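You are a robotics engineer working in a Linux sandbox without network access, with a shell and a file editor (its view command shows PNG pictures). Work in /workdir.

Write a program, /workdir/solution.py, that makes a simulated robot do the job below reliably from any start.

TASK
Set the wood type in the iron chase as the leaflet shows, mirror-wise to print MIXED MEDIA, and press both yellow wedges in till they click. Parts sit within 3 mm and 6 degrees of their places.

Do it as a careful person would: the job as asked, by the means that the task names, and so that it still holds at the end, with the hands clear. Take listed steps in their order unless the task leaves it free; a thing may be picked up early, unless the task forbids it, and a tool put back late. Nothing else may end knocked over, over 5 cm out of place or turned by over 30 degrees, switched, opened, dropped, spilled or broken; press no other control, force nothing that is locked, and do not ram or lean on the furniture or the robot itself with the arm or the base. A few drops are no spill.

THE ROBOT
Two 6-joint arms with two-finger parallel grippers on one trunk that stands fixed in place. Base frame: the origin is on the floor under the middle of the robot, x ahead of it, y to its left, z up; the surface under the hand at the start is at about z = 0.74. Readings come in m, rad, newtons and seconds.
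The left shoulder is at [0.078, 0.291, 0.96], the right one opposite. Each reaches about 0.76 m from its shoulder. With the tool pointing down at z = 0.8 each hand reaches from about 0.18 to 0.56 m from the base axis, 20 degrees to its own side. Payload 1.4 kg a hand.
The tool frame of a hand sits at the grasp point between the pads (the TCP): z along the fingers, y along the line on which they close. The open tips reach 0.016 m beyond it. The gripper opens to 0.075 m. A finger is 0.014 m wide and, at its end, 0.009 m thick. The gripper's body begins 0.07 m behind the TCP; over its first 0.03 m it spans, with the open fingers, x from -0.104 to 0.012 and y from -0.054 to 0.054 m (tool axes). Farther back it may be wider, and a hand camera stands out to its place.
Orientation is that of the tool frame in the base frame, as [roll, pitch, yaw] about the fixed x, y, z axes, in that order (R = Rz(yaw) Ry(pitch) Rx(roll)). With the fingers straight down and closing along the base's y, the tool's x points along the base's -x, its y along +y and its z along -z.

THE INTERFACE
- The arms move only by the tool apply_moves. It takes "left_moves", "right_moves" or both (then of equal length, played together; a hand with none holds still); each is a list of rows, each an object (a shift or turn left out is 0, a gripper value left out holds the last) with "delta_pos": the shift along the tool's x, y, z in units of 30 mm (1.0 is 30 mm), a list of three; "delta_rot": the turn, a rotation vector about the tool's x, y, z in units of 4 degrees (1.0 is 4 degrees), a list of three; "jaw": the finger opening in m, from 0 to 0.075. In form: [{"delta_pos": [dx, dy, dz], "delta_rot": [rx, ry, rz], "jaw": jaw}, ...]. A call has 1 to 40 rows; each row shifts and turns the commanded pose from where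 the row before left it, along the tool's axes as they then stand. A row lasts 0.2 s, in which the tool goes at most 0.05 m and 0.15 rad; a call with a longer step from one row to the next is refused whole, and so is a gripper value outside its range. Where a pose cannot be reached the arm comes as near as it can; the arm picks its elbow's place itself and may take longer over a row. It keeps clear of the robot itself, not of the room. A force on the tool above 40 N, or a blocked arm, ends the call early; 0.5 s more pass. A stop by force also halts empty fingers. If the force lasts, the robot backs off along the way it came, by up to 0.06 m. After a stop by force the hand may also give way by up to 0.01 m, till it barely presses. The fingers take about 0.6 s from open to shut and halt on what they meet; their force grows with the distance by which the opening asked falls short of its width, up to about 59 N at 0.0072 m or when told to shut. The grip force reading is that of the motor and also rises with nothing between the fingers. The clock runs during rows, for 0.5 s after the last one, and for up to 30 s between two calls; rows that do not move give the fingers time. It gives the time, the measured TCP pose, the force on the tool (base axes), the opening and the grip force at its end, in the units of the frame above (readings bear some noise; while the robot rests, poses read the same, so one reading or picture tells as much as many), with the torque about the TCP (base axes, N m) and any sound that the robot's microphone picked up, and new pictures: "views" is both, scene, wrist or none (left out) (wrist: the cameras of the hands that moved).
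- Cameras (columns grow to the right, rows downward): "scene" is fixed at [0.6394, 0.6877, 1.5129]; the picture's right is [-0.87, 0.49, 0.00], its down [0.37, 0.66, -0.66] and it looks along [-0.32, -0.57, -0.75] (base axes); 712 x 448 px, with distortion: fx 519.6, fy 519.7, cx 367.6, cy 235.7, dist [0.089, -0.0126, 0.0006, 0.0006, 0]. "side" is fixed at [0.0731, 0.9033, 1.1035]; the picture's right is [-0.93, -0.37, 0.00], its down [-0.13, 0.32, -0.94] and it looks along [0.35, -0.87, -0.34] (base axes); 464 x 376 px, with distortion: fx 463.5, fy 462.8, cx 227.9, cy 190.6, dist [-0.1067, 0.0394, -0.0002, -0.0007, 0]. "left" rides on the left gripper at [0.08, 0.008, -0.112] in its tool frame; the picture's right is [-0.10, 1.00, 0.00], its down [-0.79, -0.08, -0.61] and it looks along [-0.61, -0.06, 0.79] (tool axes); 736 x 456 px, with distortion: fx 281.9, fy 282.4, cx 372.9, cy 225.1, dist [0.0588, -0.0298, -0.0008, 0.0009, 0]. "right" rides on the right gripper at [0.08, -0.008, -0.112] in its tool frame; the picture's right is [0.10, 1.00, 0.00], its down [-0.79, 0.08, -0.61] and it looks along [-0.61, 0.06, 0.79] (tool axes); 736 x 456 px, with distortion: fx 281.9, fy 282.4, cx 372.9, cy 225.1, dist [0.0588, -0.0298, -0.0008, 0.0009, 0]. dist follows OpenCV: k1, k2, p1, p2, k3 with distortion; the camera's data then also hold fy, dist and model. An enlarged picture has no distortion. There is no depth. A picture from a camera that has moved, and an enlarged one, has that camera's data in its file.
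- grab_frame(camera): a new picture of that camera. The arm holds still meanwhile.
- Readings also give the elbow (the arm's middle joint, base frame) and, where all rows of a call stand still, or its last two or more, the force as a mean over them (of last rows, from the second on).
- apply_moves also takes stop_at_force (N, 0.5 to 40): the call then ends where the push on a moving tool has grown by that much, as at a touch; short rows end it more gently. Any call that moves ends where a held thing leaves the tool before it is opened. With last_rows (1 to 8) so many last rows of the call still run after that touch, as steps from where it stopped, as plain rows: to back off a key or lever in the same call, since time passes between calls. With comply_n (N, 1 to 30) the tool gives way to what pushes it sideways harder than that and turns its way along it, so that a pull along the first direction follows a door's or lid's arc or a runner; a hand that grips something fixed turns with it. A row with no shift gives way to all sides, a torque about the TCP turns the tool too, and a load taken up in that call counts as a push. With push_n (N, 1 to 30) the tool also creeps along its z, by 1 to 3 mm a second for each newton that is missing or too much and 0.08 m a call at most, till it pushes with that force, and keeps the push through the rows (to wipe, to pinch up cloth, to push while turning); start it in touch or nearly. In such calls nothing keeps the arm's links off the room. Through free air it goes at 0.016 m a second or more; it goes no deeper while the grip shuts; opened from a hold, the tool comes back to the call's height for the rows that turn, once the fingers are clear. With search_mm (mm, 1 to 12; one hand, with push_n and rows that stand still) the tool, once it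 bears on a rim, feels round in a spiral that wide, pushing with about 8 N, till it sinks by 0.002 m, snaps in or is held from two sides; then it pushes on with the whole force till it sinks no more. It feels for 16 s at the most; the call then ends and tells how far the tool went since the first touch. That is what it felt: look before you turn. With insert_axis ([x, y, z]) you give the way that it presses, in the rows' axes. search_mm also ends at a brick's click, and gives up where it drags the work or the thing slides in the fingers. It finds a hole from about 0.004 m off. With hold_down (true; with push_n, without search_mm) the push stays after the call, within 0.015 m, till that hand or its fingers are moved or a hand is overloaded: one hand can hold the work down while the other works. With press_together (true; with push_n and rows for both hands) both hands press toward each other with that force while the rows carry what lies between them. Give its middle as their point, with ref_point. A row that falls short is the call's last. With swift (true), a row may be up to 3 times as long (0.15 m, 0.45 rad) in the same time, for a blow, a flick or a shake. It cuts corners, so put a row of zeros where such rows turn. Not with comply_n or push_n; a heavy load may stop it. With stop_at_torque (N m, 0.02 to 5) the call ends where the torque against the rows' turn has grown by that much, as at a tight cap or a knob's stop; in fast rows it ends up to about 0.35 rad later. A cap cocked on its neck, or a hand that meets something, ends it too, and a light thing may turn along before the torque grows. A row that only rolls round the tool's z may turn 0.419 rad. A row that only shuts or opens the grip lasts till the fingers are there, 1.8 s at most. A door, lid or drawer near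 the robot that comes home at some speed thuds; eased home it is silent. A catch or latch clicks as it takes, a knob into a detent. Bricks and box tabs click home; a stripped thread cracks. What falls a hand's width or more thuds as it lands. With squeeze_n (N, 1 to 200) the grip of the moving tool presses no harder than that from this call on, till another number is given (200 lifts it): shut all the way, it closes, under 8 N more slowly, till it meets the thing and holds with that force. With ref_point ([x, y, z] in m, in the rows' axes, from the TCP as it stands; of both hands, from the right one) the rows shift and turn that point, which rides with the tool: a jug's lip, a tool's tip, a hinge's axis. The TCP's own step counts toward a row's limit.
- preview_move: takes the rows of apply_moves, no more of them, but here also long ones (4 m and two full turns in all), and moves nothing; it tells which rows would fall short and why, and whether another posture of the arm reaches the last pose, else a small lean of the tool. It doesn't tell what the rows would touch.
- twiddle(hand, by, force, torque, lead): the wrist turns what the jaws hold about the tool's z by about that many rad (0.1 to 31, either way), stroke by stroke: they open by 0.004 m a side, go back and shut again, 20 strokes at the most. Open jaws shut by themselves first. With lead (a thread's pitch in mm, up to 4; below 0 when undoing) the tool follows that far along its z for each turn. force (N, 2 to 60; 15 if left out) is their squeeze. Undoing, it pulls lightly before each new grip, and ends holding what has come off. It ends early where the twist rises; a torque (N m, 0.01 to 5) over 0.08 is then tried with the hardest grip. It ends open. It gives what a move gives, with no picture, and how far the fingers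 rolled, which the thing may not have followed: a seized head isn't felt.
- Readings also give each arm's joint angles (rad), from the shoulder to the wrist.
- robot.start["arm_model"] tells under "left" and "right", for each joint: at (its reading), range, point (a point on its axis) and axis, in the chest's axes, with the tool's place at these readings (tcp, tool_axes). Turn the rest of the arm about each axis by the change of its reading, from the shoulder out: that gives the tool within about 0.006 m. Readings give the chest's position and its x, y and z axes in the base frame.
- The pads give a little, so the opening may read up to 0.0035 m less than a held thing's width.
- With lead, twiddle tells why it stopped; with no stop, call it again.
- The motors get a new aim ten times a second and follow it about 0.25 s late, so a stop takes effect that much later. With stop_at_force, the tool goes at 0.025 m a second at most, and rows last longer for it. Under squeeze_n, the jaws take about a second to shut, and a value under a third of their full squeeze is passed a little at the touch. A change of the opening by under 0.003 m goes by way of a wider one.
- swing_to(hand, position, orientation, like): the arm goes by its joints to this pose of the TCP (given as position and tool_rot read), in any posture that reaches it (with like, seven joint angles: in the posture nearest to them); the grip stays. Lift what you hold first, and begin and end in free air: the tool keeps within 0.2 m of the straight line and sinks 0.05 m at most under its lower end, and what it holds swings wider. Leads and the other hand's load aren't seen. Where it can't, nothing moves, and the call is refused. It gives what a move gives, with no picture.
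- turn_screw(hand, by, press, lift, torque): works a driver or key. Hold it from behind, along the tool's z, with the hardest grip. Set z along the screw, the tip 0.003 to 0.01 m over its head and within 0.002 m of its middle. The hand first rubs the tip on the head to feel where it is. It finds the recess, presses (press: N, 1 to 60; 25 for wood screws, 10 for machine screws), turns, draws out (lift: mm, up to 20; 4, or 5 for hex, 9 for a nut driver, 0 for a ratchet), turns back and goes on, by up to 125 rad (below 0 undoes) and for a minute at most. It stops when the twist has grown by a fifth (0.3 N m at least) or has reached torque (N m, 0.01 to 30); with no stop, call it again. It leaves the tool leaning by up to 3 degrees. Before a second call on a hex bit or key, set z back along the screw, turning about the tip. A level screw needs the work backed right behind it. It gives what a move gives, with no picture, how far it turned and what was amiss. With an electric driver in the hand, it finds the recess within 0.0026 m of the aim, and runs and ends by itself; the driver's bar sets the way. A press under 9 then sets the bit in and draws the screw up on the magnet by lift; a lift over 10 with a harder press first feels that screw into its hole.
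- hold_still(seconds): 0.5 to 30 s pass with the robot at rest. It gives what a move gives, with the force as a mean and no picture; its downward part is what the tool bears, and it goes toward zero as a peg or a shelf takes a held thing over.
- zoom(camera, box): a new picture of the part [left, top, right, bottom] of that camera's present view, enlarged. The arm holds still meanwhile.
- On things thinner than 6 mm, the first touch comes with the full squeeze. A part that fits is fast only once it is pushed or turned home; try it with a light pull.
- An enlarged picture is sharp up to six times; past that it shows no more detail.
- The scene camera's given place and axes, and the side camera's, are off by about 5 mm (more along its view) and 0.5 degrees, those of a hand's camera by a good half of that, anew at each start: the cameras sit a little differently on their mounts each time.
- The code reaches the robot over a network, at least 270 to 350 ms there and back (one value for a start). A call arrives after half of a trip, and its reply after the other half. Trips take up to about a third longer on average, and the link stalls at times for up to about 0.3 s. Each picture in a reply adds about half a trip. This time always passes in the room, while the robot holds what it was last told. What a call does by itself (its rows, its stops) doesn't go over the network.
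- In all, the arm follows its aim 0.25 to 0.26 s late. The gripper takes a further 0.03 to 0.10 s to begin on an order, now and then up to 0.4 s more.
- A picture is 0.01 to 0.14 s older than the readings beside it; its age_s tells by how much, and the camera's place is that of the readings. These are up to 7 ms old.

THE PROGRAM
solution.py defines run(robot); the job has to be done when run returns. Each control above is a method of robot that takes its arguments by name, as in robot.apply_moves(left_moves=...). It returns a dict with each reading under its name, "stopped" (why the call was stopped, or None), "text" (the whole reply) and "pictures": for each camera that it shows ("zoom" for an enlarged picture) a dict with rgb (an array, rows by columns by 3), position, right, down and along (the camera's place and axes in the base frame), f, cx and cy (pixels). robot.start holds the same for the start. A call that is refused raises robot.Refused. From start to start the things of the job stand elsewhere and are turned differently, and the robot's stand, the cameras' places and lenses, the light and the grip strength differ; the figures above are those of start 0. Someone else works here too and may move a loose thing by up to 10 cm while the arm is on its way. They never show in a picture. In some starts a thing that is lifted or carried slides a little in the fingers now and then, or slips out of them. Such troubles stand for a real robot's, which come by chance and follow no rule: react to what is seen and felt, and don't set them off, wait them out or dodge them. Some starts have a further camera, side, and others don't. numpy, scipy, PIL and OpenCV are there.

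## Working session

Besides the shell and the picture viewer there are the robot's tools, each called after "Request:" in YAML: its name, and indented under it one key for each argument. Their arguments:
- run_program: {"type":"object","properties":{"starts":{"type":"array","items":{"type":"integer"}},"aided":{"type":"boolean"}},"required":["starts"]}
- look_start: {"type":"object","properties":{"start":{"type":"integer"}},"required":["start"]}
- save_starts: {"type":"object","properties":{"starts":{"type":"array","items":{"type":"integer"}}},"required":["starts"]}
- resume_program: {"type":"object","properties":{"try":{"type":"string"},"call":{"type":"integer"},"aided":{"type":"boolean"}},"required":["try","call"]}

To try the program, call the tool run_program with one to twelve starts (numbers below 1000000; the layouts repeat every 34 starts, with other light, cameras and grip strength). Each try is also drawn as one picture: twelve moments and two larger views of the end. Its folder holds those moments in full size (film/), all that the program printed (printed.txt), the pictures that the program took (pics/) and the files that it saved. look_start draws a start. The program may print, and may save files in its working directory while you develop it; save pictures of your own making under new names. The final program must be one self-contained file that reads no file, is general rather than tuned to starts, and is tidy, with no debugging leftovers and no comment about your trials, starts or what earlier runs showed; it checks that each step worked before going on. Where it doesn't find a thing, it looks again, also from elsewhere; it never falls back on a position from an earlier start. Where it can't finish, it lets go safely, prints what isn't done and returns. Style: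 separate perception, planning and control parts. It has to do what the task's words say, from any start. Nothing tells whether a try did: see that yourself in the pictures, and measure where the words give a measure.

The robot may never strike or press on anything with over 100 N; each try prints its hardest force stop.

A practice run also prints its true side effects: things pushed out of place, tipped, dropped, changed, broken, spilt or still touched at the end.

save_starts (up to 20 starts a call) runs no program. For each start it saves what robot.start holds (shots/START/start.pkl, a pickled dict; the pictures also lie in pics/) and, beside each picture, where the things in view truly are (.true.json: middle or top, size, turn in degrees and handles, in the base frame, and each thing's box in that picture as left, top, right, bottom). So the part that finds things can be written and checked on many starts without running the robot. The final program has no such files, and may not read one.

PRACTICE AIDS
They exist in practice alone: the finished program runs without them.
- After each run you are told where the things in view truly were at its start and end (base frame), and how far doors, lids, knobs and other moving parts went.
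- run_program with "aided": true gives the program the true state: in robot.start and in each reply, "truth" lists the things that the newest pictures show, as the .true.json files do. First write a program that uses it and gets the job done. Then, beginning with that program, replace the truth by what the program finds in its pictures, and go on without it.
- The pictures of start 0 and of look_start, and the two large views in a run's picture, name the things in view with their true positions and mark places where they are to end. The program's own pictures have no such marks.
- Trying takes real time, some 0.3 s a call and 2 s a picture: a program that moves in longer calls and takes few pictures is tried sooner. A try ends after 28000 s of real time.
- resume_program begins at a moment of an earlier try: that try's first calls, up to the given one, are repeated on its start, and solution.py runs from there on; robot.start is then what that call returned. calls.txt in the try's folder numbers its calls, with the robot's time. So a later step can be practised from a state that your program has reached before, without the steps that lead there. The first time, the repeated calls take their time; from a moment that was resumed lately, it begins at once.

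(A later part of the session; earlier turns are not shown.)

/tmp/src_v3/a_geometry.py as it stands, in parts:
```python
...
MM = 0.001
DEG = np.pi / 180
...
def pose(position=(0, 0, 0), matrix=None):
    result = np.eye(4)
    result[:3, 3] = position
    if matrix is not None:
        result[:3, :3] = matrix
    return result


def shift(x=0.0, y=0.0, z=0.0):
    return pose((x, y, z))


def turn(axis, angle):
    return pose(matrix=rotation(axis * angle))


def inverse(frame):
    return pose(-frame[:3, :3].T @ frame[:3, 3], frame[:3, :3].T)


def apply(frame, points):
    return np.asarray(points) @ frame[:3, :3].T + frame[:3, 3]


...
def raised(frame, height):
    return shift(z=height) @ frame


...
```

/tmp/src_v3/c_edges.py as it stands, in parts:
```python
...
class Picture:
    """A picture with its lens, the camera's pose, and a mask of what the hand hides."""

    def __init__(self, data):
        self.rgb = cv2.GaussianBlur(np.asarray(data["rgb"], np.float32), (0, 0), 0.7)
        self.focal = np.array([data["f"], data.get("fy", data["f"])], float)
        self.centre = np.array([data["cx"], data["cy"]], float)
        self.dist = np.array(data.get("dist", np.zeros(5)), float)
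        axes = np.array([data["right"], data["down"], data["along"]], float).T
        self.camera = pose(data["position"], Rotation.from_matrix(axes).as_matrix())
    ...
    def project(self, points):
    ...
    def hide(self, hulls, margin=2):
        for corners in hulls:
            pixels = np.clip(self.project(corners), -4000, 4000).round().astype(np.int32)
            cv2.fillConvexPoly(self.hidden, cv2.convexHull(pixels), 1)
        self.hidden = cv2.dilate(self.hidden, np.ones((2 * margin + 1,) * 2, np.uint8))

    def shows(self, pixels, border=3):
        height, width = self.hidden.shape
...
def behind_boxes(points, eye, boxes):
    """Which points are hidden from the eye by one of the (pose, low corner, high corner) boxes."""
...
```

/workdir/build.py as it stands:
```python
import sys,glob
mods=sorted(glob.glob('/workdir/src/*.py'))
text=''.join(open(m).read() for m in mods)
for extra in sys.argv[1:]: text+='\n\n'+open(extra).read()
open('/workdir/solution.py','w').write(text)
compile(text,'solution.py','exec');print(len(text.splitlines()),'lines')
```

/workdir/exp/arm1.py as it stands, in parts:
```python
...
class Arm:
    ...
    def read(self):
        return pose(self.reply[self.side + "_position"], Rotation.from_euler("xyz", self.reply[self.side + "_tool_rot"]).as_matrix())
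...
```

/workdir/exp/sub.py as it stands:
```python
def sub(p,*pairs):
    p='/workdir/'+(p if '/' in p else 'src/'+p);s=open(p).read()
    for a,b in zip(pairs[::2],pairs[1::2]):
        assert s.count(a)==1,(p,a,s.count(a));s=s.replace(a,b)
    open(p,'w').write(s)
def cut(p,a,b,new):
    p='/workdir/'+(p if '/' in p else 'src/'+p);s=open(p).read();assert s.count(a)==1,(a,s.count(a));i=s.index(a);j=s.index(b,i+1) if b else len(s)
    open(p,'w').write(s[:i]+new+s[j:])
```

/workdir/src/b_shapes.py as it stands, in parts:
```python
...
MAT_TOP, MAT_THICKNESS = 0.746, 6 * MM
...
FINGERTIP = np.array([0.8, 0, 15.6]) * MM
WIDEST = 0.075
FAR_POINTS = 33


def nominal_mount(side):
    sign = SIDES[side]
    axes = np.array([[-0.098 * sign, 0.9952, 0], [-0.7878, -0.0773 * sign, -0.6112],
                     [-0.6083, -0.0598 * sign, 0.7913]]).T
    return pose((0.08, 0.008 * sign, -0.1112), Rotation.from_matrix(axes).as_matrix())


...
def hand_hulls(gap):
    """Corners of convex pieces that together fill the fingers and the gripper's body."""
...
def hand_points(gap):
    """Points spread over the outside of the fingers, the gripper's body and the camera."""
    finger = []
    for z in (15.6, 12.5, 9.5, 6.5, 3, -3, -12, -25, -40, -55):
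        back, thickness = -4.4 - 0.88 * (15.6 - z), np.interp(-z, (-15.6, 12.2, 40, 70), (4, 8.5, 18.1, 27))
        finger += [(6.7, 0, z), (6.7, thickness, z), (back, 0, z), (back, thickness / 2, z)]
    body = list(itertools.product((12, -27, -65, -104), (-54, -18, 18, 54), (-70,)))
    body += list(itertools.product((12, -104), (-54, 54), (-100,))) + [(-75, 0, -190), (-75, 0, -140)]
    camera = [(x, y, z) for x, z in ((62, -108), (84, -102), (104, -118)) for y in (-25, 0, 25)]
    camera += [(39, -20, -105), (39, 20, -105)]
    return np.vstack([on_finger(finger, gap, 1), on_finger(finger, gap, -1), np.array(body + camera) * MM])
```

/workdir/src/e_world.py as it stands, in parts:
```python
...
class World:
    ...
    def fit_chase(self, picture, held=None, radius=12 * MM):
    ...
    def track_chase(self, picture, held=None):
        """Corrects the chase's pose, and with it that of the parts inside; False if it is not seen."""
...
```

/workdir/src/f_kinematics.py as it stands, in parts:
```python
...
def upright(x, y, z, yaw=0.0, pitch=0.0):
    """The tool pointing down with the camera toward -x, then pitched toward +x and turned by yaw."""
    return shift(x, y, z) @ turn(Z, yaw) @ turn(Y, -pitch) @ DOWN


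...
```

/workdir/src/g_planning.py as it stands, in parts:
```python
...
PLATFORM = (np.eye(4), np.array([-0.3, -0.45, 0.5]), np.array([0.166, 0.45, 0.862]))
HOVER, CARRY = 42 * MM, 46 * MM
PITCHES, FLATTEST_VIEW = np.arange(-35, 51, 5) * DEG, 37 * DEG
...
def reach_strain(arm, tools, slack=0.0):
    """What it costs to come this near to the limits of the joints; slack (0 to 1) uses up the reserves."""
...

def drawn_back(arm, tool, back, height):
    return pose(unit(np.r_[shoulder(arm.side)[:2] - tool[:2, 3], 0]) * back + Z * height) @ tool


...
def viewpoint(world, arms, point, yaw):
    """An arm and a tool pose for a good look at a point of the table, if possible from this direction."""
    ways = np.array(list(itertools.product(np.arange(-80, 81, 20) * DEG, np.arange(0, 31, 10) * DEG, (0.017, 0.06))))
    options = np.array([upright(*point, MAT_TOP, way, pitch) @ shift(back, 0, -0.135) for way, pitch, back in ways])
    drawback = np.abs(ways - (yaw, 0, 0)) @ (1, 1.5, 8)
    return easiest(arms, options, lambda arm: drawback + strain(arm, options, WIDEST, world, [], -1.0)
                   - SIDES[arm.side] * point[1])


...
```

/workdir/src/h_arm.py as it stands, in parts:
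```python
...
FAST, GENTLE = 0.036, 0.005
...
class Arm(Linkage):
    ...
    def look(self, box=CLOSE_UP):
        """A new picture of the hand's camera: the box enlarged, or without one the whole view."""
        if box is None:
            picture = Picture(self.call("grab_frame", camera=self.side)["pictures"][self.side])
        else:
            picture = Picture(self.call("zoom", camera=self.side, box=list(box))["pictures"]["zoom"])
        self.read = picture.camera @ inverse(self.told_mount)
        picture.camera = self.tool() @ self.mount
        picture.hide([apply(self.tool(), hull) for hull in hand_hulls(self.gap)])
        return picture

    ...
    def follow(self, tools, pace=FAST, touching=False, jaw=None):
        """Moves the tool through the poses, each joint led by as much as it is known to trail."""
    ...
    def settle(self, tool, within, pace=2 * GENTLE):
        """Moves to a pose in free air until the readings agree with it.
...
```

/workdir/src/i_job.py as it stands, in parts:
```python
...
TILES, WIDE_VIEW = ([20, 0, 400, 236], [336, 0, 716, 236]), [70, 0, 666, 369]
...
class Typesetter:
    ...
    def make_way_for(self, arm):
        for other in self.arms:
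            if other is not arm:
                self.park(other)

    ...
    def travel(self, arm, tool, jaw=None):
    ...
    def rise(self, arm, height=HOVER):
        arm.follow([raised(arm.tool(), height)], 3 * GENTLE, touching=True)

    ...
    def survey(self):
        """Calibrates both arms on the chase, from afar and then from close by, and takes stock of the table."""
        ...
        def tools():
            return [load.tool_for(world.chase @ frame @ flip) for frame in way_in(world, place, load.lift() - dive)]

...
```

```bash
cd /workdir; ls runs/022_start7/pics/*.png | tail -36 | head -14; python3 - <<'E'
import glob,cv2,numpy as np
F=[f for f in sorted(glob.glob('/workdir/runs/022_start7/pics/*_left.png'))][-17:]
ims=[cv2.resize(cv2.imread(F[i])[60:380,170:570],None,fx=1.2,fy=1.2,interpolation=cv2.INTER_CUBIC) for i in (0,2,3,6,7,11)]
cv2.imwrite('/workdir/pics/a.png',(255*(np.vstack([np.hstack(ims[:3]),np.hstack(ims[3:])])/255)**.6).astype(np.uint8));print(F[:3])
E
```

```text
runs/022_start7/pics/031_zoom.png
runs/022_start7/pics/035_zoom.png
runs/022_start7/pics/039_left.png
runs/022_start7/pics/043_zoom.png
runs/022_start7/pics/047_left.png
runs/022_start7/pics/050_zoom.png
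runs/022_start7/pics/054_left.png
runs/022_start7/pics/058_zoom.png
runs/022_start7/pics/061_left.png
runs/022_start7/pics/065_zoom.png
runs/022_start7/pics/069_left.png
runs/022_start7/pics/072_zoom.png
runs/022_start7/pics/077_left.png
runs/022_start7/pics/080_zoom.png
['/workdir/runs/022_start7/pics/039_left.png', '/workdir/runs/022_start7/pics/047_left.png', '/workdir/runs/022_start7/pics/054_left.png']
```

View /workdir/pics/a.png

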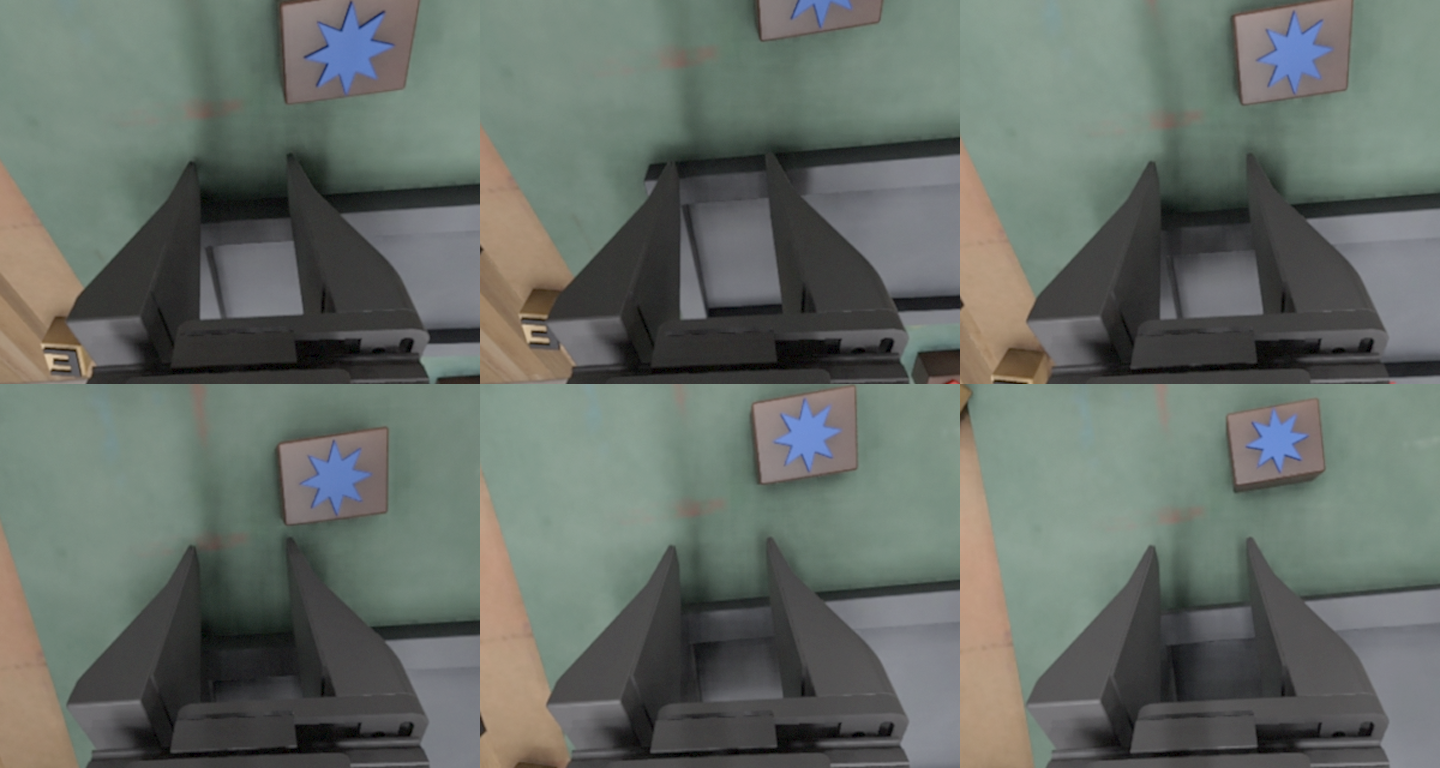

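```bash
cd /workdir; export OMP_NUM_THREADS=1 OPENBLAS_NUM_THREADS=1; cat > exp/x1.py <<'E'
def run(robot):
    import pickle
    np.set_printoptions(precision=1, suppress=True, linewidth=200)
    ts = Typesetter(robot); ts.survey(); w = ts.world; arm = ts.arms[0]; out = []
    def probe(d, pitch, gap=.0):
        def tool(): return w.chase @ upright(-.07, .0655 + d * MM, 0, -90 * DEG, pitch * DEG) @ pose(-FINGERTIP)
        if not np.isfinite(reach_strain(arm, np.array([tool(), raised(tool(), .04)]), 1.)).all(): return print(d, pitch, 'unreachable')
        ts.make_way_for(arm); ts.travel(arm, raised(tool(), .05), gap); arm.settle(raised(tool(), .035), 2 * MM); w.track_chase(arm.look(WIDE_VIEW)); arm.settle(raised(tool(), .03), 2 * MM)
        arm.follow([raised(tool(), -14 * MM)], GENTLE, touching=True)
        pic = arm.look(WIDE_VIEW); fit = w.fit_chase(pic); rel = inverse(fit.frame) @ arm.tool(); rel0 = inverse(w.chase) @ arm.tool(); out.append((d, pitch, rel, rel0, fit.score))
        print(d, pitch, '%.2f' % fit.score, 'tip h', np.array([apply(r, hand_points(gap))[:-FAR_POINTS, 2].min() for r in (rel, rel0)]) * 1e3, 'p %.0f' % (np.arcsin(rel[2, 0]) / DEG),
              'rim xz', *[apply(inverse(r), (-.07, .0655, .016))[::2] * 1e3 for r in (rel, rel0)])
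        ts.rise(arm, .04)
    for d, pitch in ((45, 20), (45, 0), (25, 0), (16, 0), (11, 0), (-7, 0), (-7, 20), (30, -10), (20, -10), (60, -20), (45, -20), (37, -20), (30, -20), (22, -20), (14, -20), (65, -30), (50, -30), (40, -30), (30, -30), (20, -30), (65, -35), (50, -35), (35, -35)): probe(d, pitch)
    pickle.dump(out, open('probe.pkl', 'wb'))
E
python3 build.py exp/x1.py
```

```text
2217 lines
```

Request:
run_program:
  starts: [7]
  aided: true

```text
start 7: the program ran to its end; ended at 332 s after 195 calls; force stops 0; side effects: none; picture: runs/023_start7/film.png
truly, at the start (base frame, m): iron chase middle [0.511, 0.105, 0.754], turned -2.0 degrees; letter m block middle [0.422, 0.483, 0.758], turned -110.0 degrees; letter i block middle [0.324, -0.005, 0.756], turned 118.0 degrees; letter x block middle [0.567, 0.396, 0.758], turned -96.0 degrees; letter e block middle [0.302, 0.059, 0.752], turned -17.0 degrees; letter d block middle [0.614, 0.264, 0.758], turned -115.0 degrees; red diamond block middle [0.59, -0.044, 0.758], turned -177.0 degrees; blue star block middle [0.48, 0.243, 0.758], turned 91.0 degrees; letter m block middle [0.336, 0.37, 0.758], turned -40.0 degrees; letter e block middle [0.514, -0.086, 0.758], turned -77.0 degrees; letter d block middle [0.312, 0.292, 0.755], turned -52.0 degrees; letter i block middle [0.356, -0.17, 0.758], turned -106.0 degrees; letter a block middle [0.501, 0.472, 0.758], turned 54.0 degrees; spacing bar middle [0.479, 0.316, 0.752], turned -175.0 degrees; yellow wedge middle [0.644, 0.207, 0.756], turned -3.0 degrees; yellow wedge middle [0.354, -0.076, 0.756], turned 117.0 degrees
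truly, at the end (base frame, m): iron chase middle [0.512, 0.105, 0.754], turned -2.0 degrees; letter m block middle [0.422, 0.483, 0.758], turned -110.0 degrees; letter i block middle [0.324, -0.005, 0.756], turned 118.0 degrees; letter x block middle [0.567, 0.396, 0.758], turned -96.0 degrees; letter e block middle [0.302, 0.059, 0.752], turned -17.0 degrees; letter d block middle [0.614, 0.264, 0.758], turned -115.0 degrees; red diamond block middle [0.59, -0.044, 0.758], turned -177.0 degrees; blue star block middle [0.48, 0.243, 0.758], turned 91.0 degrees; letter m block middle [0.336, 0.37, 0.758], turned -40.0 degrees; letter e block middle [0.514, -0.086, 0.758], turned -77.0 degrees; letter d block middle [0.312, 0.292, 0.755], turned -52.0 degrees; letter i block middle [0.356, -0.17, 0.758], turned -106.0 degrees; letter a block middle [0.501, 0.472, 0.758], turned 54.0 degrees; spacing bar middle [0.479, 0.316, 0.752], turned -175.0 degrees; yellow wedge middle [0.644, 0.207, 0.756], turned -3.0 degrees; yellow wedge middle [0.354, -0.076, 0.756], turned 117.0 degrees
45 20 0.78 tip h [3.2 2. ] p -20 rim xz [-44.9  20.8] [-44.4  19.4]
45 0 0.91 tip h [1.9 2.3] p 0 rim xz [-42.6   1.5] [-43.1   1.9]
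25 0 0.89 tip h [7.1 6.2] p 0 rim xz [-24.1   6.6] [-23.8   5.8]
16 0 0.89 tip h [6.7 6.3] p -0 rim xz [-13.7   6.4] [-13.9   5.9]
11 0 0.90 tip h [6.9 6.2] p 0 rim xz [-9.9  6.5] [-8.7  5.8]
-7 0 0.94 tip h [18.9 17.8] p 1 rim xz [ 8.2 18.8] [ 7.6 17.7]
-7 20 0.90 tip h [18.7 17.6] p -20 rim xz [10.3 17.2] [ 9.7 16.3]
30 -10 0.94 tip h [12.4 11.2] p 10 rim xz [-27.4   7.7] [-27.3   6.6]
20 -10 0.94 tip h [12.9 11.7] p 11 rim xz [-18.9   9.6] [-18.8   8.5]
60 -20 0.93 tip h [6.9 6.5] p 21 rim xz [-52. -12.] [-52.  -12.4]
45 -20 0.92 tip h [7.3 7.2] p 21 rim xz [-38.4  -6.5] [-38.1  -6.4]
37 -20 0.92 tip h [6.6 6.6] p 21 rim xz [-33.8  -5.7] [-33.4  -5.6]
30 -20 0.96 tip h [19.4 18.1] p 22 rim xz [-28.4   9.6] [-28.9   8. ]
22 -20 0.95 tip h [19.1 18.1] p 22 rim xz [-20.1  12.7] [-20.4  11.5]
14 -20 0.96 tip h [17.6 15.9] p 22 rim xz [-13.   13.8] [-12.6  12.2]
65 -30 0.98 tip h [13.5 13.8] p 30 rim xz [-54.6 -16.6] [-54.7 -16.3]
50 -30 0.96 tip h [20.1 18.6] p 32 rim xz [-44.4  -5. ] [-44.9  -7. ]
40 -30 0.93 tip h [15.8 15.3] p 31 rim xz [-34.7  -2.5] [-33.3  -2.3]
30 -30 0.95 tip h [25.5 23.2] p 33 rim xz [-30.5  10.1] [-29.2   8.3]
20 -30 0.98 tip h [24.1 23.7] p 33 rim xz [-20.1  15.2] [-20.6  14.4]
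65 -35 0.99 tip h [23.2 23.1] p 36 rim xz [-56.6 -13.2] [-56.2 -13. ]
50 -35 0.96 tip h [25.6 24.4] p 36 rim xz [-46.9  -3.8] [-46.   -4.5]
35 -35 0.95 tip h [26.6 25.3] p 37 rim xz [-36.1   5.3] [-35.1   4.5]
```

```bash
cd /workdir; export OMP_NUM_THREADS=1 OPENBLAS_NUM_THREADS=1; cat > exp/x1.py <<'E'
def run(robot):
    import pickle
    np.set_printoptions(precision=1, suppress=True, linewidth=200)
    ts = Typesetter(robot); ts.survey(); w = ts.world; arm = ts.arms[0]; out = []
    def probe(tag, d, way, gap=.0, axes=[1, 2], x=-.075):
        def tool(): return w.chase @ shift(x, .0655 + d * MM, 0) @ way @ pose(-FINGERTIP)
        if not np.isfinite(reach_strain(arm, np.array([tool(), raised(tool(), .04)]), 1.)).all(): return print(tag, d, 'unreachable')
        ts.make_way_for(arm); ts.travel(arm, raised(tool(), .05), gap); arm.settle(raised(tool(), .03), 2 * MM); ok = w.track_chase(arm.look(WIDE_VIEW)); arm.settle(raised(tool(), .022), 1.5 * MM)
        arm.follow([raised(tool(), -12 * MM)], GENTLE, touching=True)
        pic = arm.look(WIDE_VIEW); fit = w.fit_chase(pic); rel = inverse(fit.frame) @ arm.tool(); rel0 = inverse(w.chase) @ arm.tool()
        print(tag, d, int(ok), '%.2f' % fit.score, 'tip h', np.array([apply(r, FINGERTIP)[2] for r in (rel, rel0)]) * 1e3, 'rim', *[apply(inverse(r), (x, .0655, .016))[axes] * 1e3 for r in (rel, rel0)])
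        ts.rise(arm, .04)
    for d in (3, 5, 7, 9, 11, 13, 16): probe('y', d, upright(0, 0, 0, 0, 10 * DEG), x=-.03)
    for d in (12, 18, 24, 32, 42): probe('y30', d, turn(X, 30 * DEG) @ upright(0, 0, 0, 0, 10 * DEG))
    for d in (20, 30, 42, 56): probe('y50', d, turn(X, 50 * DEG) @ upright(0, 0, 0, 0, 10 * DEG))
    for d, p in ((6, 0), (9, 0), (12, 0), (14, 30), (20, 30), (26, 30), (22, 45), (30, 45), (38, 45)): probe('x%d' % p, d, upright(0, 0, 0, 90 * DEG, p * DEG), axes=[0, 2])
E
python3 build.py exp/x1.py
```

```text
2218 lines
```

Request:
run_program:
  starts: [7]
  aided: true

```text
start 7: the program ran to its end; ended at 307 s after 180 calls; force stops 0; side effects: none; picture: runs/024_start7/film.png
truly, at the start (base frame, m): iron chase middle [0.511, 0.105, 0.754], turned -2.0 degrees; letter m block middle [0.422, 0.483, 0.758], turned -110.0 degrees; letter i block middle [0.324, -0.005, 0.756], turned 118.0 degrees; letter x block middle [0.567, 0.396, 0.758], turned -96.0 degrees; letter e block middle [0.302, 0.059, 0.752], turned -17.0 degrees; letter d block middle [0.614, 0.264, 0.758], turned -115.0 degrees; red diamond block middle [0.59, -0.044, 0.758], turned -177.0 degrees; blue star block middle [0.48, 0.243, 0.758], turned 91.0 degrees; letter m block middle [0.336, 0.37, 0.758], turned -40.0 degrees; letter e block middle [0.514, -0.086, 0.758], turned -77.0 degrees; letter d block middle [0.312, 0.292, 0.755], turned -52.0 degrees; letter i block middle [0.356, -0.17, 0.758], turned -106.0 degrees; letter a block middle [0.501, 0.472, 0.758], turned 54.0 degrees; spacing bar middle [0.479, 0.316, 0.752], turned -175.0 degrees; yellow wedge middle [0.644, 0.207, 0.756], turned -3.0 degrees; yellow wedge middle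 [0.354, -0.076, 0.756], turned 117.0 degrees
truly, at the end (base frame, m): iron chase middle [0.511, 0.105, 0.754], turned -2.0 degrees; letter m block middle [0.422, 0.483, 0.758], turned -110.0 degrees; letter i block middle [0.324, -0.005, 0.756], turned 118.0 degrees; letter x block middle [0.567, 0.396, 0.758], turned -96.0 degrees; letter e block middle [0.302, 0.059, 0.752], turned -17.0 degrees; letter d block middle [0.614, 0.264, 0.758], turned -115.0 degrees; red diamond block middle [0.59, -0.044, 0.758], turned -177.0 degrees; blue star block middle [0.48, 0.243, 0.758], turned 91.0 degrees; letter m block middle [0.336, 0.37, 0.758], turned -40.0 degrees; letter e block middle [0.514, -0.086, 0.758], turned -77.0 degrees; letter d block middle [0.312, 0.292, 0.755], turned -52.0 degrees; letter i block middle [0.356, -0.17, 0.758], turned -106.0 degrees; letter a block middle [0.501, 0.472, 0.758], turned 54.0 degrees; spacing bar middle [0.479, 0.316, 0.752], turned -175.0 degrees; yellow wedge middle [0.644, 0.207, 0.756], turned -3.0 degrees; yellow wedge middle [0.354, -0.076, 0.756], turned 117.0 degrees
y 3 1 0.90 tip h [20.6 19.7] rim [-3.4 20.1] [-2.3 19.2]
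y 5 1 0.90 tip h [20.4 19.5] rim [-5.8 19.9] [-6. 19.]
y 7 1 0.90 tip h [20.3 19.4] rim [-7.2 19.9] [-7.9 19. ]
y 9 1 0.91 tip h [4.7 4.3] rim [-10.1   4.4] [-8.7  4. ]
y 11 1 0.91 tip h [4.7 4.1] rim [-11.1   4.4] [-11.    3.8]
y 13 1 0.91 tip h [4.8 4.1] rim [-14.4   4.4] [-14.1   3.7]
y 16 1 0.91 tip h [4.8 4. ] rim [-16.9   4.6] [-17.6   3.7]
y30 12 1 0.88 tip h [6.6 6.5] rim [-10.   -1.6] [-9.6 -1.5]
y30 18 1 0.93 tip h [7.2 5.8] rim [-10.   -0.2] [-11.   -2.4]
y30 24 1 0.94 tip h [6.8 6.4] rim [-14.6  -3.6] [-15.1  -4.3]
y30 32 1 0.87 tip h [6.3 6.4] rim [-23.7  -9.3] [-23.4  -9. ]
y30 42 1 0.84 tip h [4.5 4.3] rim [-30.6 -15.7] [-30.3 -15.7]
y50 20 1 0.88 tip h [12.5 11.7] rim [-10.6  -3.4] [-9.4 -3.2]
y50 30 1 0.87 tip h [12.  11.1] rim [-16.8 -11.6] [-15.5 -11.3]
y50 42 1 0.82 tip h [7.3 6.5] rim [-19.5 -23. ] [-18.5 -22.7]
y50 56 1 0.95 tip h [6.9 6.6] rim [-28.1 -33.6] [-27.6 -33.2]
x0 6 1 0.99 tip h [1.5 0.5] rim [10.1  1.1] [9.2 0.1]
x0 9 1 0.99 tip h [1.4 0.7] rim [12.8  1. ] [13.3  0.3]
x0 12 1 0.99 tip h [1.6 1. ] rim [16.4  1.3] [15.2  0.7]
x30 14 unreachable
x30 20 unreachable
x30 26 1 0.88 tip h [4.1 3.2] rim [19.2 -8.8] [18.7 -9.7]
x45 22 unreachable
x45 30 unreachable
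x45 38 unreachable
```

```bash
cd /workdir; export OMP_NUM_THREADS=1 OPENBLAS_NUM_THREADS=1; cp -r src /tmp/src_v4; cat exp/t_plan.py; grep -n "failed_grips\|hand_points" src/*.py exp/dev.py exp/dry.py exp/replay.py | cut -c1-140
```

```text
exec(open('/workdir/exp/t0.py').read())
assert len(hand_points(0))==80+FAR_POINTS
ARMS=[Linkage(s,np.zeros(6)) for s in SIDES]
def true_world(st):
    TH=true_things(st);C=[f for k,f,_ in TH if k is CHASE][0];pts=np.array([f[:2,3] for k,f,_ in TH])
    T=Table.__new__(Table);T.half=np.array([.158,.39])
    known={0:(.44,.05),3:(.382,0),7:(.49,.10),8:(.39,.10),9:(.39,-.05),14:(.44,0),16:(.49,0)}
    on=[f[:2,3] for k,f,t in TH if t['centre'][2]>.7575]
    c=known.get(st,(max(max(p[0] for p in on)-.14,min(p[0] for p in on)+.14) if st else 0,(pts[:,1].max()+pts[:,1].min())/2))
    T.mat=shift(*c,MAT_TOP);T.stand=(T.mat@shift(.158+.008)@turn(Y,-LEAFLET_SLOPE),np.array([-.02,-.24,-.3]),np.array([.34,.24,0]))
    W=World(T,C);W.parts=[Part(k,f,1) for k,f,_ in TH if k is not CHASE];return W
def gdesc(g):
    z=g.tool[:3,2];x=g.tool[:3,0];return '%+d'%round(np.degrees(np.arcsin(x[2])*-1))+('' if abs(g.tool[1,1])>.9 else 'w')+('/%d'%round(np.degrees(np.arcsin(g.tool[2,1]))) if .05<abs(g.tool[2,1])<.5 else '')+('' if g.opening-g.width>.012 else 'n')
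if __name__=='__main__':
  for st in map(int,sys.argv[1:]):
    W=true_world(st);out=[];t=time.time();n=0
    for place in PLACES:
        for k in range(4):
            p=plan_move(W,ARMS,place)
            if p is None:
                part=[q for q in W.parts if q.kind is place.kind and not q.place][0];out.append(f'NONE({place.kind.name} {part.frame[:2,3]*1e3} {heading(part.frame)/DEG:.0f})');part.place=place;part.frame=W.chase@place.frame;break
            n+=1;out.append(('~' if p.spot is not None else '')+place.kind.name.split()[1][0]+p.arm.side[0]+gdesc(p.grip)+(f'[{p.cost:.1f}]' if p.cost>2.5 else ''))
            if p.spot is None: p.part.place=place;p.part.frame=W.chase@place.frame@p.flip;break
            p.part.frame=p.spot
    print(st,n,'%.0fs'%(time.time()-t),' '.join(out),flush=True)
src/b_shapes.py:263:def hand_points(gap):
src/e_world.py:54:    failed_grips: list = field(default_factory=list)
src/g_planning.py:41:    within, points = np.isfinite(cost), hand_points(gap)
src/g_planning.py:143:                        + (16 - room - depth) / 9 + sum(mismatch(tool, old) < 20 * MM for old in part.failed_grips))
src/g_planning.py:159:        within, fingers = np.isfinite(cost), hand_points(width)[:-FAR_POINTS]
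src/i_job.py:47:        depth = self.part.kind.size[2] - apply(inverse(self.hold), hand_points(0)[:4])[:, 2].min()
src/i_job.py:74:        points, load = hand_points(max(arm.gap, jaw or 0)), self.load
src/i_job.py:217:        part.failed_grips.append(grip.tool)
src/i_job.py:400:        plan.part.failed_grips.pop()
```

```bash
cd /workdir; export OMP_NUM_THREADS=1 OPENBLAS_NUM_THREADS=1; ls shots | tr '\n' ' '; sed -i '/^assert len(hand_points/d' exp/t_plan.py
(python3 exp/t_plan.py 0 1 2 3 4 5 6 7 8 9 > /tmp/p_old1.txt &  python3 exp/t_plan.py 10 11 12 13 14 15 16 17 18 19 > /tmp/p_old2.txt; wait); cat /tmp/p_old[12].txt
```

```text
0 1 10 11 12 13 14 15 16 17 18 19 2 3 4 5 6 7 8 9 0 16 16s Ml+5 Ir+5 Xl+0 Er+15 Dl+5 dr+25 bl+25 sr+0 Ml+0 ~Er+15w Er+10 Dl+10 Ir+15 Al+0 wl+20 wr+25
1 19 28s Ml+5 Ir+0 Xl-5 ~Er+0w Er+10 Dl+5 dr+25 bl-15 sr+10 ~Ml+0 Ml+0 ~Er+20 Er+5 Dl+5 Ir+15 ~Al+15 Al+0 wl-10 wr+20
2 19 26s Mr-15 Ir+0 Xl+25 Er+5 Dl+15 dr+15 bl+25 sr+0 ~Ml+0w Ml+20 ~Er+20w Er+0 ~Dl+0w Dl+10 Ir+10 Al+0 wl+20 ~wr+20w[2.6] wl+15
3 17 21s Ml+0 Il+0 Xl+10 Er+0 Dl+10 dr+15 bl+15 sr+0 Ml-20 ~Er+0 El+0 ~Dl+0 Dl+0 Ir+15 Al+0 wr+5 wl+0
4 22 37s Ml+0 Ir+15 Xl+0 ~El+10 El+0 ~Dl+0 Dl+0 dr+0 ~bl+0/-10[2.9] bl+0 sl+0 Ml+0 ~Er+20w Er+10 ~Dl-10w Dl+10 Ir+30 ~Al+20w Al+15 wr+20 ~wl+40w[4.7] wr+15
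5 16 16s Ml+0 Ir+0 Xl+0 Er+10 Dl+5 dr+25 bl+15 sl+0 ~Ml+0w Ml+0 Er+5 Dl-15 Ir+15 Al+5 wl-10 wr+20
6 19 24s ~Ml+0w Ml+25 Ir+0 Xr+5 Er+10 Dl+5 dr+25 ~bl-25[3.3] bl+5 sr+20 ~Ml+0 Ml+15 Er+10 Dl+10 ~Ir+45w[4.3] Il+15 Al+25 wl+30 wr+20
7 19 20s Ml+25 Il+20 Xl+20 El+5 Dl+5 ~dr+30[2.6] dl+0 bl+15 sl+30 ~Ml+0w Ml+20 ~Er+0 El+15 ~Dl+25w Dl+10 Il+30 Al+5 wl+15 wl+30
8 16 18s Ml+0 Ir+0 Xl+15 Er+10 Dl+5 dl-15 br+5 sr+0 Ml+0 ~El-5w El+5 Dl-20 Ir+15 Al-5 wl+15 wr+25
9 19 26s Mr-5 Ir+0 Xl+10 ~Er-5 Er+0 Dl+5 dr+0 br+10 sr+0 ~Ml-5w Mr+0 ~Er-5w Er+0 Dl+0 ~Ir-5w Ir+0 Al+0 wr+5 wl+15
10 22 36s ~Ml+30[3.0] Mr+25 ~Ir+30w[3.3] Il+30 ~Xl+40w[3.7] Xl+25 Er+35 Dl+15 dr+45[5.0] bl+15 ~sr+40w[3.9] sr+15 ~Mr+45[4.7] Ml+20 Er+35 Dl-20 ~Il+40w[3.5] Il+15 Al+0 wl-5 ~wr+0[2.5] wl+25
11 18 24s Ml+0 Ir+10 Xl+0 El+0 Dl+5 dr+35 bl+15 sr+15 Ml+0 ~Er+25w[2.5] El+5 Dl-20 Il-15 ~Al+20w Al+0 wl+0 ~wr+0 wl+0
12 18 29s Ml+15 Ir+0 Xl+0 Er+10 Dl+5 ~dl+15w dl+0 bl+5 sr+0 ~Ml+0w Ml+0 ~Er+0 Er+5 Dl+10 Ir+15 Al+20 wl+15 wr+25
13 18 21s Ml+20 Il+20 Xl+10 Er+25 Dl+5 dr+35 br+10 sr+5 ~Ml+35w[2.8] Ml+5 Er+15 Dl+0 Ir+25 Al+0 ~wr+0 wl-10 ~wr+30w[2.9] wl-10
14 16 14s Ml+0 Ir+0 Xl+0 Er+0 Dl+0 dr+0 bl+30 sr+0 Ml+0 Er+25 ~Dr+25 Dr+0 Ir+0 Al+5 wr+5 wl+5
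15 18 17s ~Ml+0[2.8] Ml+35 Ir+0 Xl+25 Er+0 Dl+15 ~dr+25w dr+0 bl+30 sr+0 ~Ml+15 Ml+25 Er+5 Dl+10 Ir+0 Al+5 wl+20 wr+0
16 20 24s ~Mr+5w Mr+0 Ir+0 Xl+20 Er+25 Dl+5 dl+10 ~bl+35[3.4] br+0 sr+15 ~Ml+15w Ml+15 ~El+40[3.3] Er+5 ~Dl+15 Dl+5 Ir+15 Al+0 wl+15 wl+20
17 21 26s Ml+30 Ir+30 Xl+35 ~Er+0 El+25 Dl+15 dl+5 ~bl-9/-20[4.5] bl+5 sr+15 ~Ml-5 Ml+20 ~Er+35[3.8] El+30 Dl+10 ~Ir+45[4.6] Il+15 Al-10 wl-5 ~wr+0w wl+25
18 21 26s Ml-5 Il-10 Xl+5 ~Er+0 El+15 Dl+5 dl+15 ~bl+0/20[4.1] bl+0 sl+25 Ml-20 ~Er+40w[3.3] El-5 ~Dl+30 Dl+0 ~Il+45[4.2] Il+0 Al+0 wl+0 ~wr-5w wl+0
19 20 23s Ml+30 Il+30 Xl+15 ~Er+10 El-10 Dl-5 ~dr+0 dl-10 bl+35 sr+35 ~Ml+0w Ml+10 El+35[2.6] Dl+0 ~Ir+25[2.8] Il-15 Al+35 wl-5 ~wr+0w wl-10
```

```bash
cd /workdir; export OMP_NUM_THREADS=1 OPENBLAS_NUM_THREADS=1; cat > /tmp/e1.py <<'E'
exec(open('/workdir/exp/sub.py').read())
cut('b_shapes.py','def hand_points(gap):','    body = list(itertools.product((12, -27','''def hand_points(gap):
    """Points spread over the outside of the fingers, the gripper's body and the camera."""
    finger = []
    for z, back, thickness in FINGER_STEPS:
        xs = np.linspace(7, back, 2 + (7 - back) // (8 if z > 0 else 16))
        finger += [(x, thickness, z) for x in xs] + [(x, 0, z) for x in (xs if z > 0 else xs[-2:])]
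''')
sub('b_shapes.py','FAR_POINTS = 33\n','''FAR_POINTS = 33
# A finger takes up the room of a stair of boxes: each one's underside, back and thickness, in millimetres.
FINGER_STEPS = ((15.6, -7, 9), (6.4, -34, 9), (-15, -58, 19), (-37, -82, 27), (-58, -104, 27))
CAMERA = np.array([0.08, 0, -0.1112])
''','pose((0.08, 0.008 * sign, -0.1112), Rotation','pose(CAMERA + 0.008 * sign * Y, Rotation')
sub('c_edges.py','''        for corners in hulls:
            pixels = np.clip(self.project(corners), -4000, 4000).round().astype(np.int32)
            cv2.fillConvexPoly(self.hidden, cv2.convexHull(pixels), 1)
''','''        for corners in hulls:
            ahead = corners[apply(inverse(self.camera), corners)[:, 2] > 0.02]
            if len(ahead):
                pixels = np.clip(self.project(ahead), -4000, 4000).round().astype(np.int32)
                cv2.fillConvexPoly(self.hidden, cv2.convexHull(pixels), 1)
''','a mask of what the hand hides','a mask of what the robot itself hides')
sub('g_planning.py','''HOVER, CARRY = 42''','''PLATFORM_TOP = np.reshape(np.meshgrid(np.linspace(0.05, 0.176, 8), np.linspace(-0.45, 0.45, 46), 0.862), (3, -1)).T
HOVER, CARRY = 42''','''def drawn_back(''','''def out_of_sight(tools, points):
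    """For each tool pose, whether the robot's platform keeps the hand's camera from seeing around its point."""
    eyes = tools[:, :3, :3] @ CAMERA + tools[:, :3, 3]
    return behind_boxes(points - 0.02 * X + np.zeros_like(eyes), eyes, [(shift(0.01), *PLATFORM[1:])])


def drawn_back(''','''    drawback = np.abs(ways - (yaw, 0, 0)) @ (1, 1.5, 8)
''','''    drawback = np.abs(ways - (yaw, 0, 0)) @ (1, 1.5, 8) + 4 * out_of_sight(options, np.r_[point, MAT_TOP])
''','''        within, fingers = np.isfinite(cost), hand_points(width)''','''        cost += sum(out_of_sight(raised(tools, height), tools[:, :3, 3] - 0.02 * Z) for height in (16 * MM, HOVER))
        within, fingers = np.isfinite(cost), hand_points(width)''')
sub('h_arm.py','for hull in hand_hulls(self.gap)])','for hull in hand_hulls(self.gap)] + [PLATFORM_TOP])')
sub('i_job.py','hand_points(0)[:4])','hand_points(0)[:-FAR_POINTS])')
E
python3 /tmp/e1.py; sed -i 's/for h in hand_hulls(d\[.gap.\])\])/for h in hand_hulls(d["gap"])]+[PLATFORM_TOP])/' exp/t0.py; grep -c PLATFORM_TOP exp/t0.py
(python3 exp/t_plan.py 0 1 2 3 4 5 6 7 8 9 > /tmp/p_new1.txt &  python3 exp/t_plan.py 10 11 12 13 14 15 16 17 18 19 > /tmp/p_new2.txt; wait); cat /tmp/p_new[12].txt
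```

```text
1
0 16 15s Ml+5 Ir+5 Xl+0 Er+15 Dl+0 dr+25 bl+25 sr+0 Ml+0 ~Er+15w El+0 Dl+15 Ir+20 Al+0 wl+15 wr+25
1 19 26s Ml+5 Ir+0 Xl-5n ~Er+0 Er+10 Dl+0 dr+25 bl-10 sr+10 ~Ml+0 Ml+0 ~Er+20 Er+5 Dl+5 Il+0 ~Al+15 Al+0 wl+0 wr+25
2 19 21s Mr-15 Ir+0 Xl+25 Er+5 Dl+15 dr+15 bl+25 sr+0 ~Ml+0 Ml+20 ~Er+20w Er+0 ~Dl+0w Dl+10 Ir+10 Al+0 wl+20 ~wr+20w wr+15
3 17 19s Ml+0 Il+5 Xl-5 Er+0 Dl+10 dr+15 bl+15 sr+0 Ml-15 ~Er+0 Er+0 ~Dl+0 Dl+0 Ir+0 Al+0 wr+0 wl+0
4 22 39s Ml+0 Ir+5 Xl+0 ~El+10 El+0 ~Dl+0 Dl+0 dr+0 ~bl-5/-10[3.0] bl+0 sl+5 Ml+0 ~Er+20w Er+10 ~Dl-10w Dl+10 Ir+30 ~Al+20w Al+15 wr+0 ~wl+40wn[5.3] wr+0
5 16 19s Ml+0 Ir+0 Xl+0 Er+10 Dl+0 dr+25 bl+15 sl+0 ~Ml+0w Ml+0 Er+5 Dl-10n Ir+25 Al+5 wl-10 wr+25
6 19 32s ~Ml+0w Ml+25 Ir+0 Xr+5 Er+10 Dl+5 dr+25 ~bl-25[3.4] bl+5 sr+20 ~Ml+0 Ml+15 Er+10 Dl+10 ~Ir+45w[4.3] Ir+15 Al+25 wl+30 wr+25
7 19 30s Ml+25 Il+20 Xl+20 El+5 Dl+5 ~dr+30[2.6] dl+0 bl+15 sl+30 ~Ml+0w Ml+20 ~Er+0 El+15 ~Dl+25w Dl+10 Il+30 Al+5 wl+5 wl+35
8 17 36s Ml+0 Ir+5 Xl+15 Er+10 Dl+0 dl-15 br+5 sr+0 Ml+0 ~El-10w El+0 ~Dl+0 Dl+0 Ir+20 Al-5 wl+15 wr+30
9 19 42s Mr-5 Ir+0 Xl+10 ~Er-5 Er+0 Dl+0 dr+0 br+10 sr+0 ~Ml-15w[3.2] Mr+0 ~Er-5w Er+0 Dl+0 ~Ir-15w Ir+0 Al+0 wr+5 wl+10
10 23 36s ~Ml+30[3.0] Mr+25 ~Ir+30w[3.5] Ir+25 ~Xl+40w[3.7] Xl+25 Er+35 Dl+15 ~dr+15[2.9] dl+35 bl+15 ~sr+40w[3.9] sr+15 ~Mr+45[4.8] Ml+20 Er+35 Dl-20 ~Il+40w[3.6] Il+5 Al+0 wl-5 ~wr+0[2.7] wl+30
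11 17 19s Ml+0 Ir+10 Xl+0 El+0 Dl+5 dr+35 bl+15 sr+15 Ml+0 ~Er+25w[2.6] El+0 Dl-15 Il-15 ~Al+20w Al+0 wl+0 wr+30
12 18 19s Ml+15 Ir+0 Xl+0 Er+10 Dl+0 ~dl+15w dl+0 bl+5 sr+0 ~Ml+0 Ml+0 ~Er+0 Er+5 Dl+10 Ir+15 Al+20 wl+10 wr+25
13 18 15s Ml+20 Ir+15 Xl+10 Er+20 Dl+0 dr+35 br+10 sr+5 ~Ml+35w[2.8] Ml+5 Er+15 Dl+0 Ir+25 Al+0 ~wr+0 wl-10 ~wr+30w[3.0] wl-15
14 16 10s Ml+0 Ir+0 Xl+0 Er+0 Dl+0 dr+0 bl+30 sr+0 Ml+0 Er+25 ~Dr+30[2.9] Dr+0 Ir+0 Al+5 wr+5 wl+10
15 18 15s ~Ml+0w[2.8] Ml+35 Ir+0 Xl+25 Er+0 Dl+15 ~dr+25w dr+0 bl+30 sr+0 ~Ml+15[2.5] Ml+25 Er+5 Dl+10 Ir+0 Al+5 wr+15 wl+0
16 20 28s ~Mr+5w Mr+0 Ir+5 Xl+20 Er+25 Dl+5 dl+10 ~bl+35[3.5] br+0 sr+15 ~Ml+15w Ml+15 ~El+40[3.4] Er+5 ~Dl+15 Dl+5 Ir+20 Al+0 wl+5 wr+25
17 21 37s Ml+30 Ir+25 Xl+35 ~Er+0 El+25 Dl+15 dl+5 ~bl-9/-20[4.5] bl+5 sr+15 ~Ml-5 Ml+20 ~Er+35[3.8] El+30 Dl+10 ~Ir+45[4.8] Il+5 Al-10 wl-5 ~wl+25w[2.6] wl-5
18 22 46s Ml-5 Il+5 Xl+5 ~Er+0 El+15 Dl+0n dl+15 ~bl+0/20[4.1] bl+0 sl+25 ~Ml+20w Ml+0 ~Er+40w[3.4] El-5 ~Dl+30 Dl+0 ~Il+45[4.3] Il+0 Al+0 wl+0 ~wr-5w wl+0
19 20 45s Ml+30 Il+30 Xl+15 ~Er+10 El-10 Dl-5 ~dr+0 dl-10 bl+35 sr+35 ~Ml+0w Ml+10 El+35[2.7] Dl+0 ~Ir+25[3.1] Il-15 Al+35 wl-5 ~wr+0w wl-10
```

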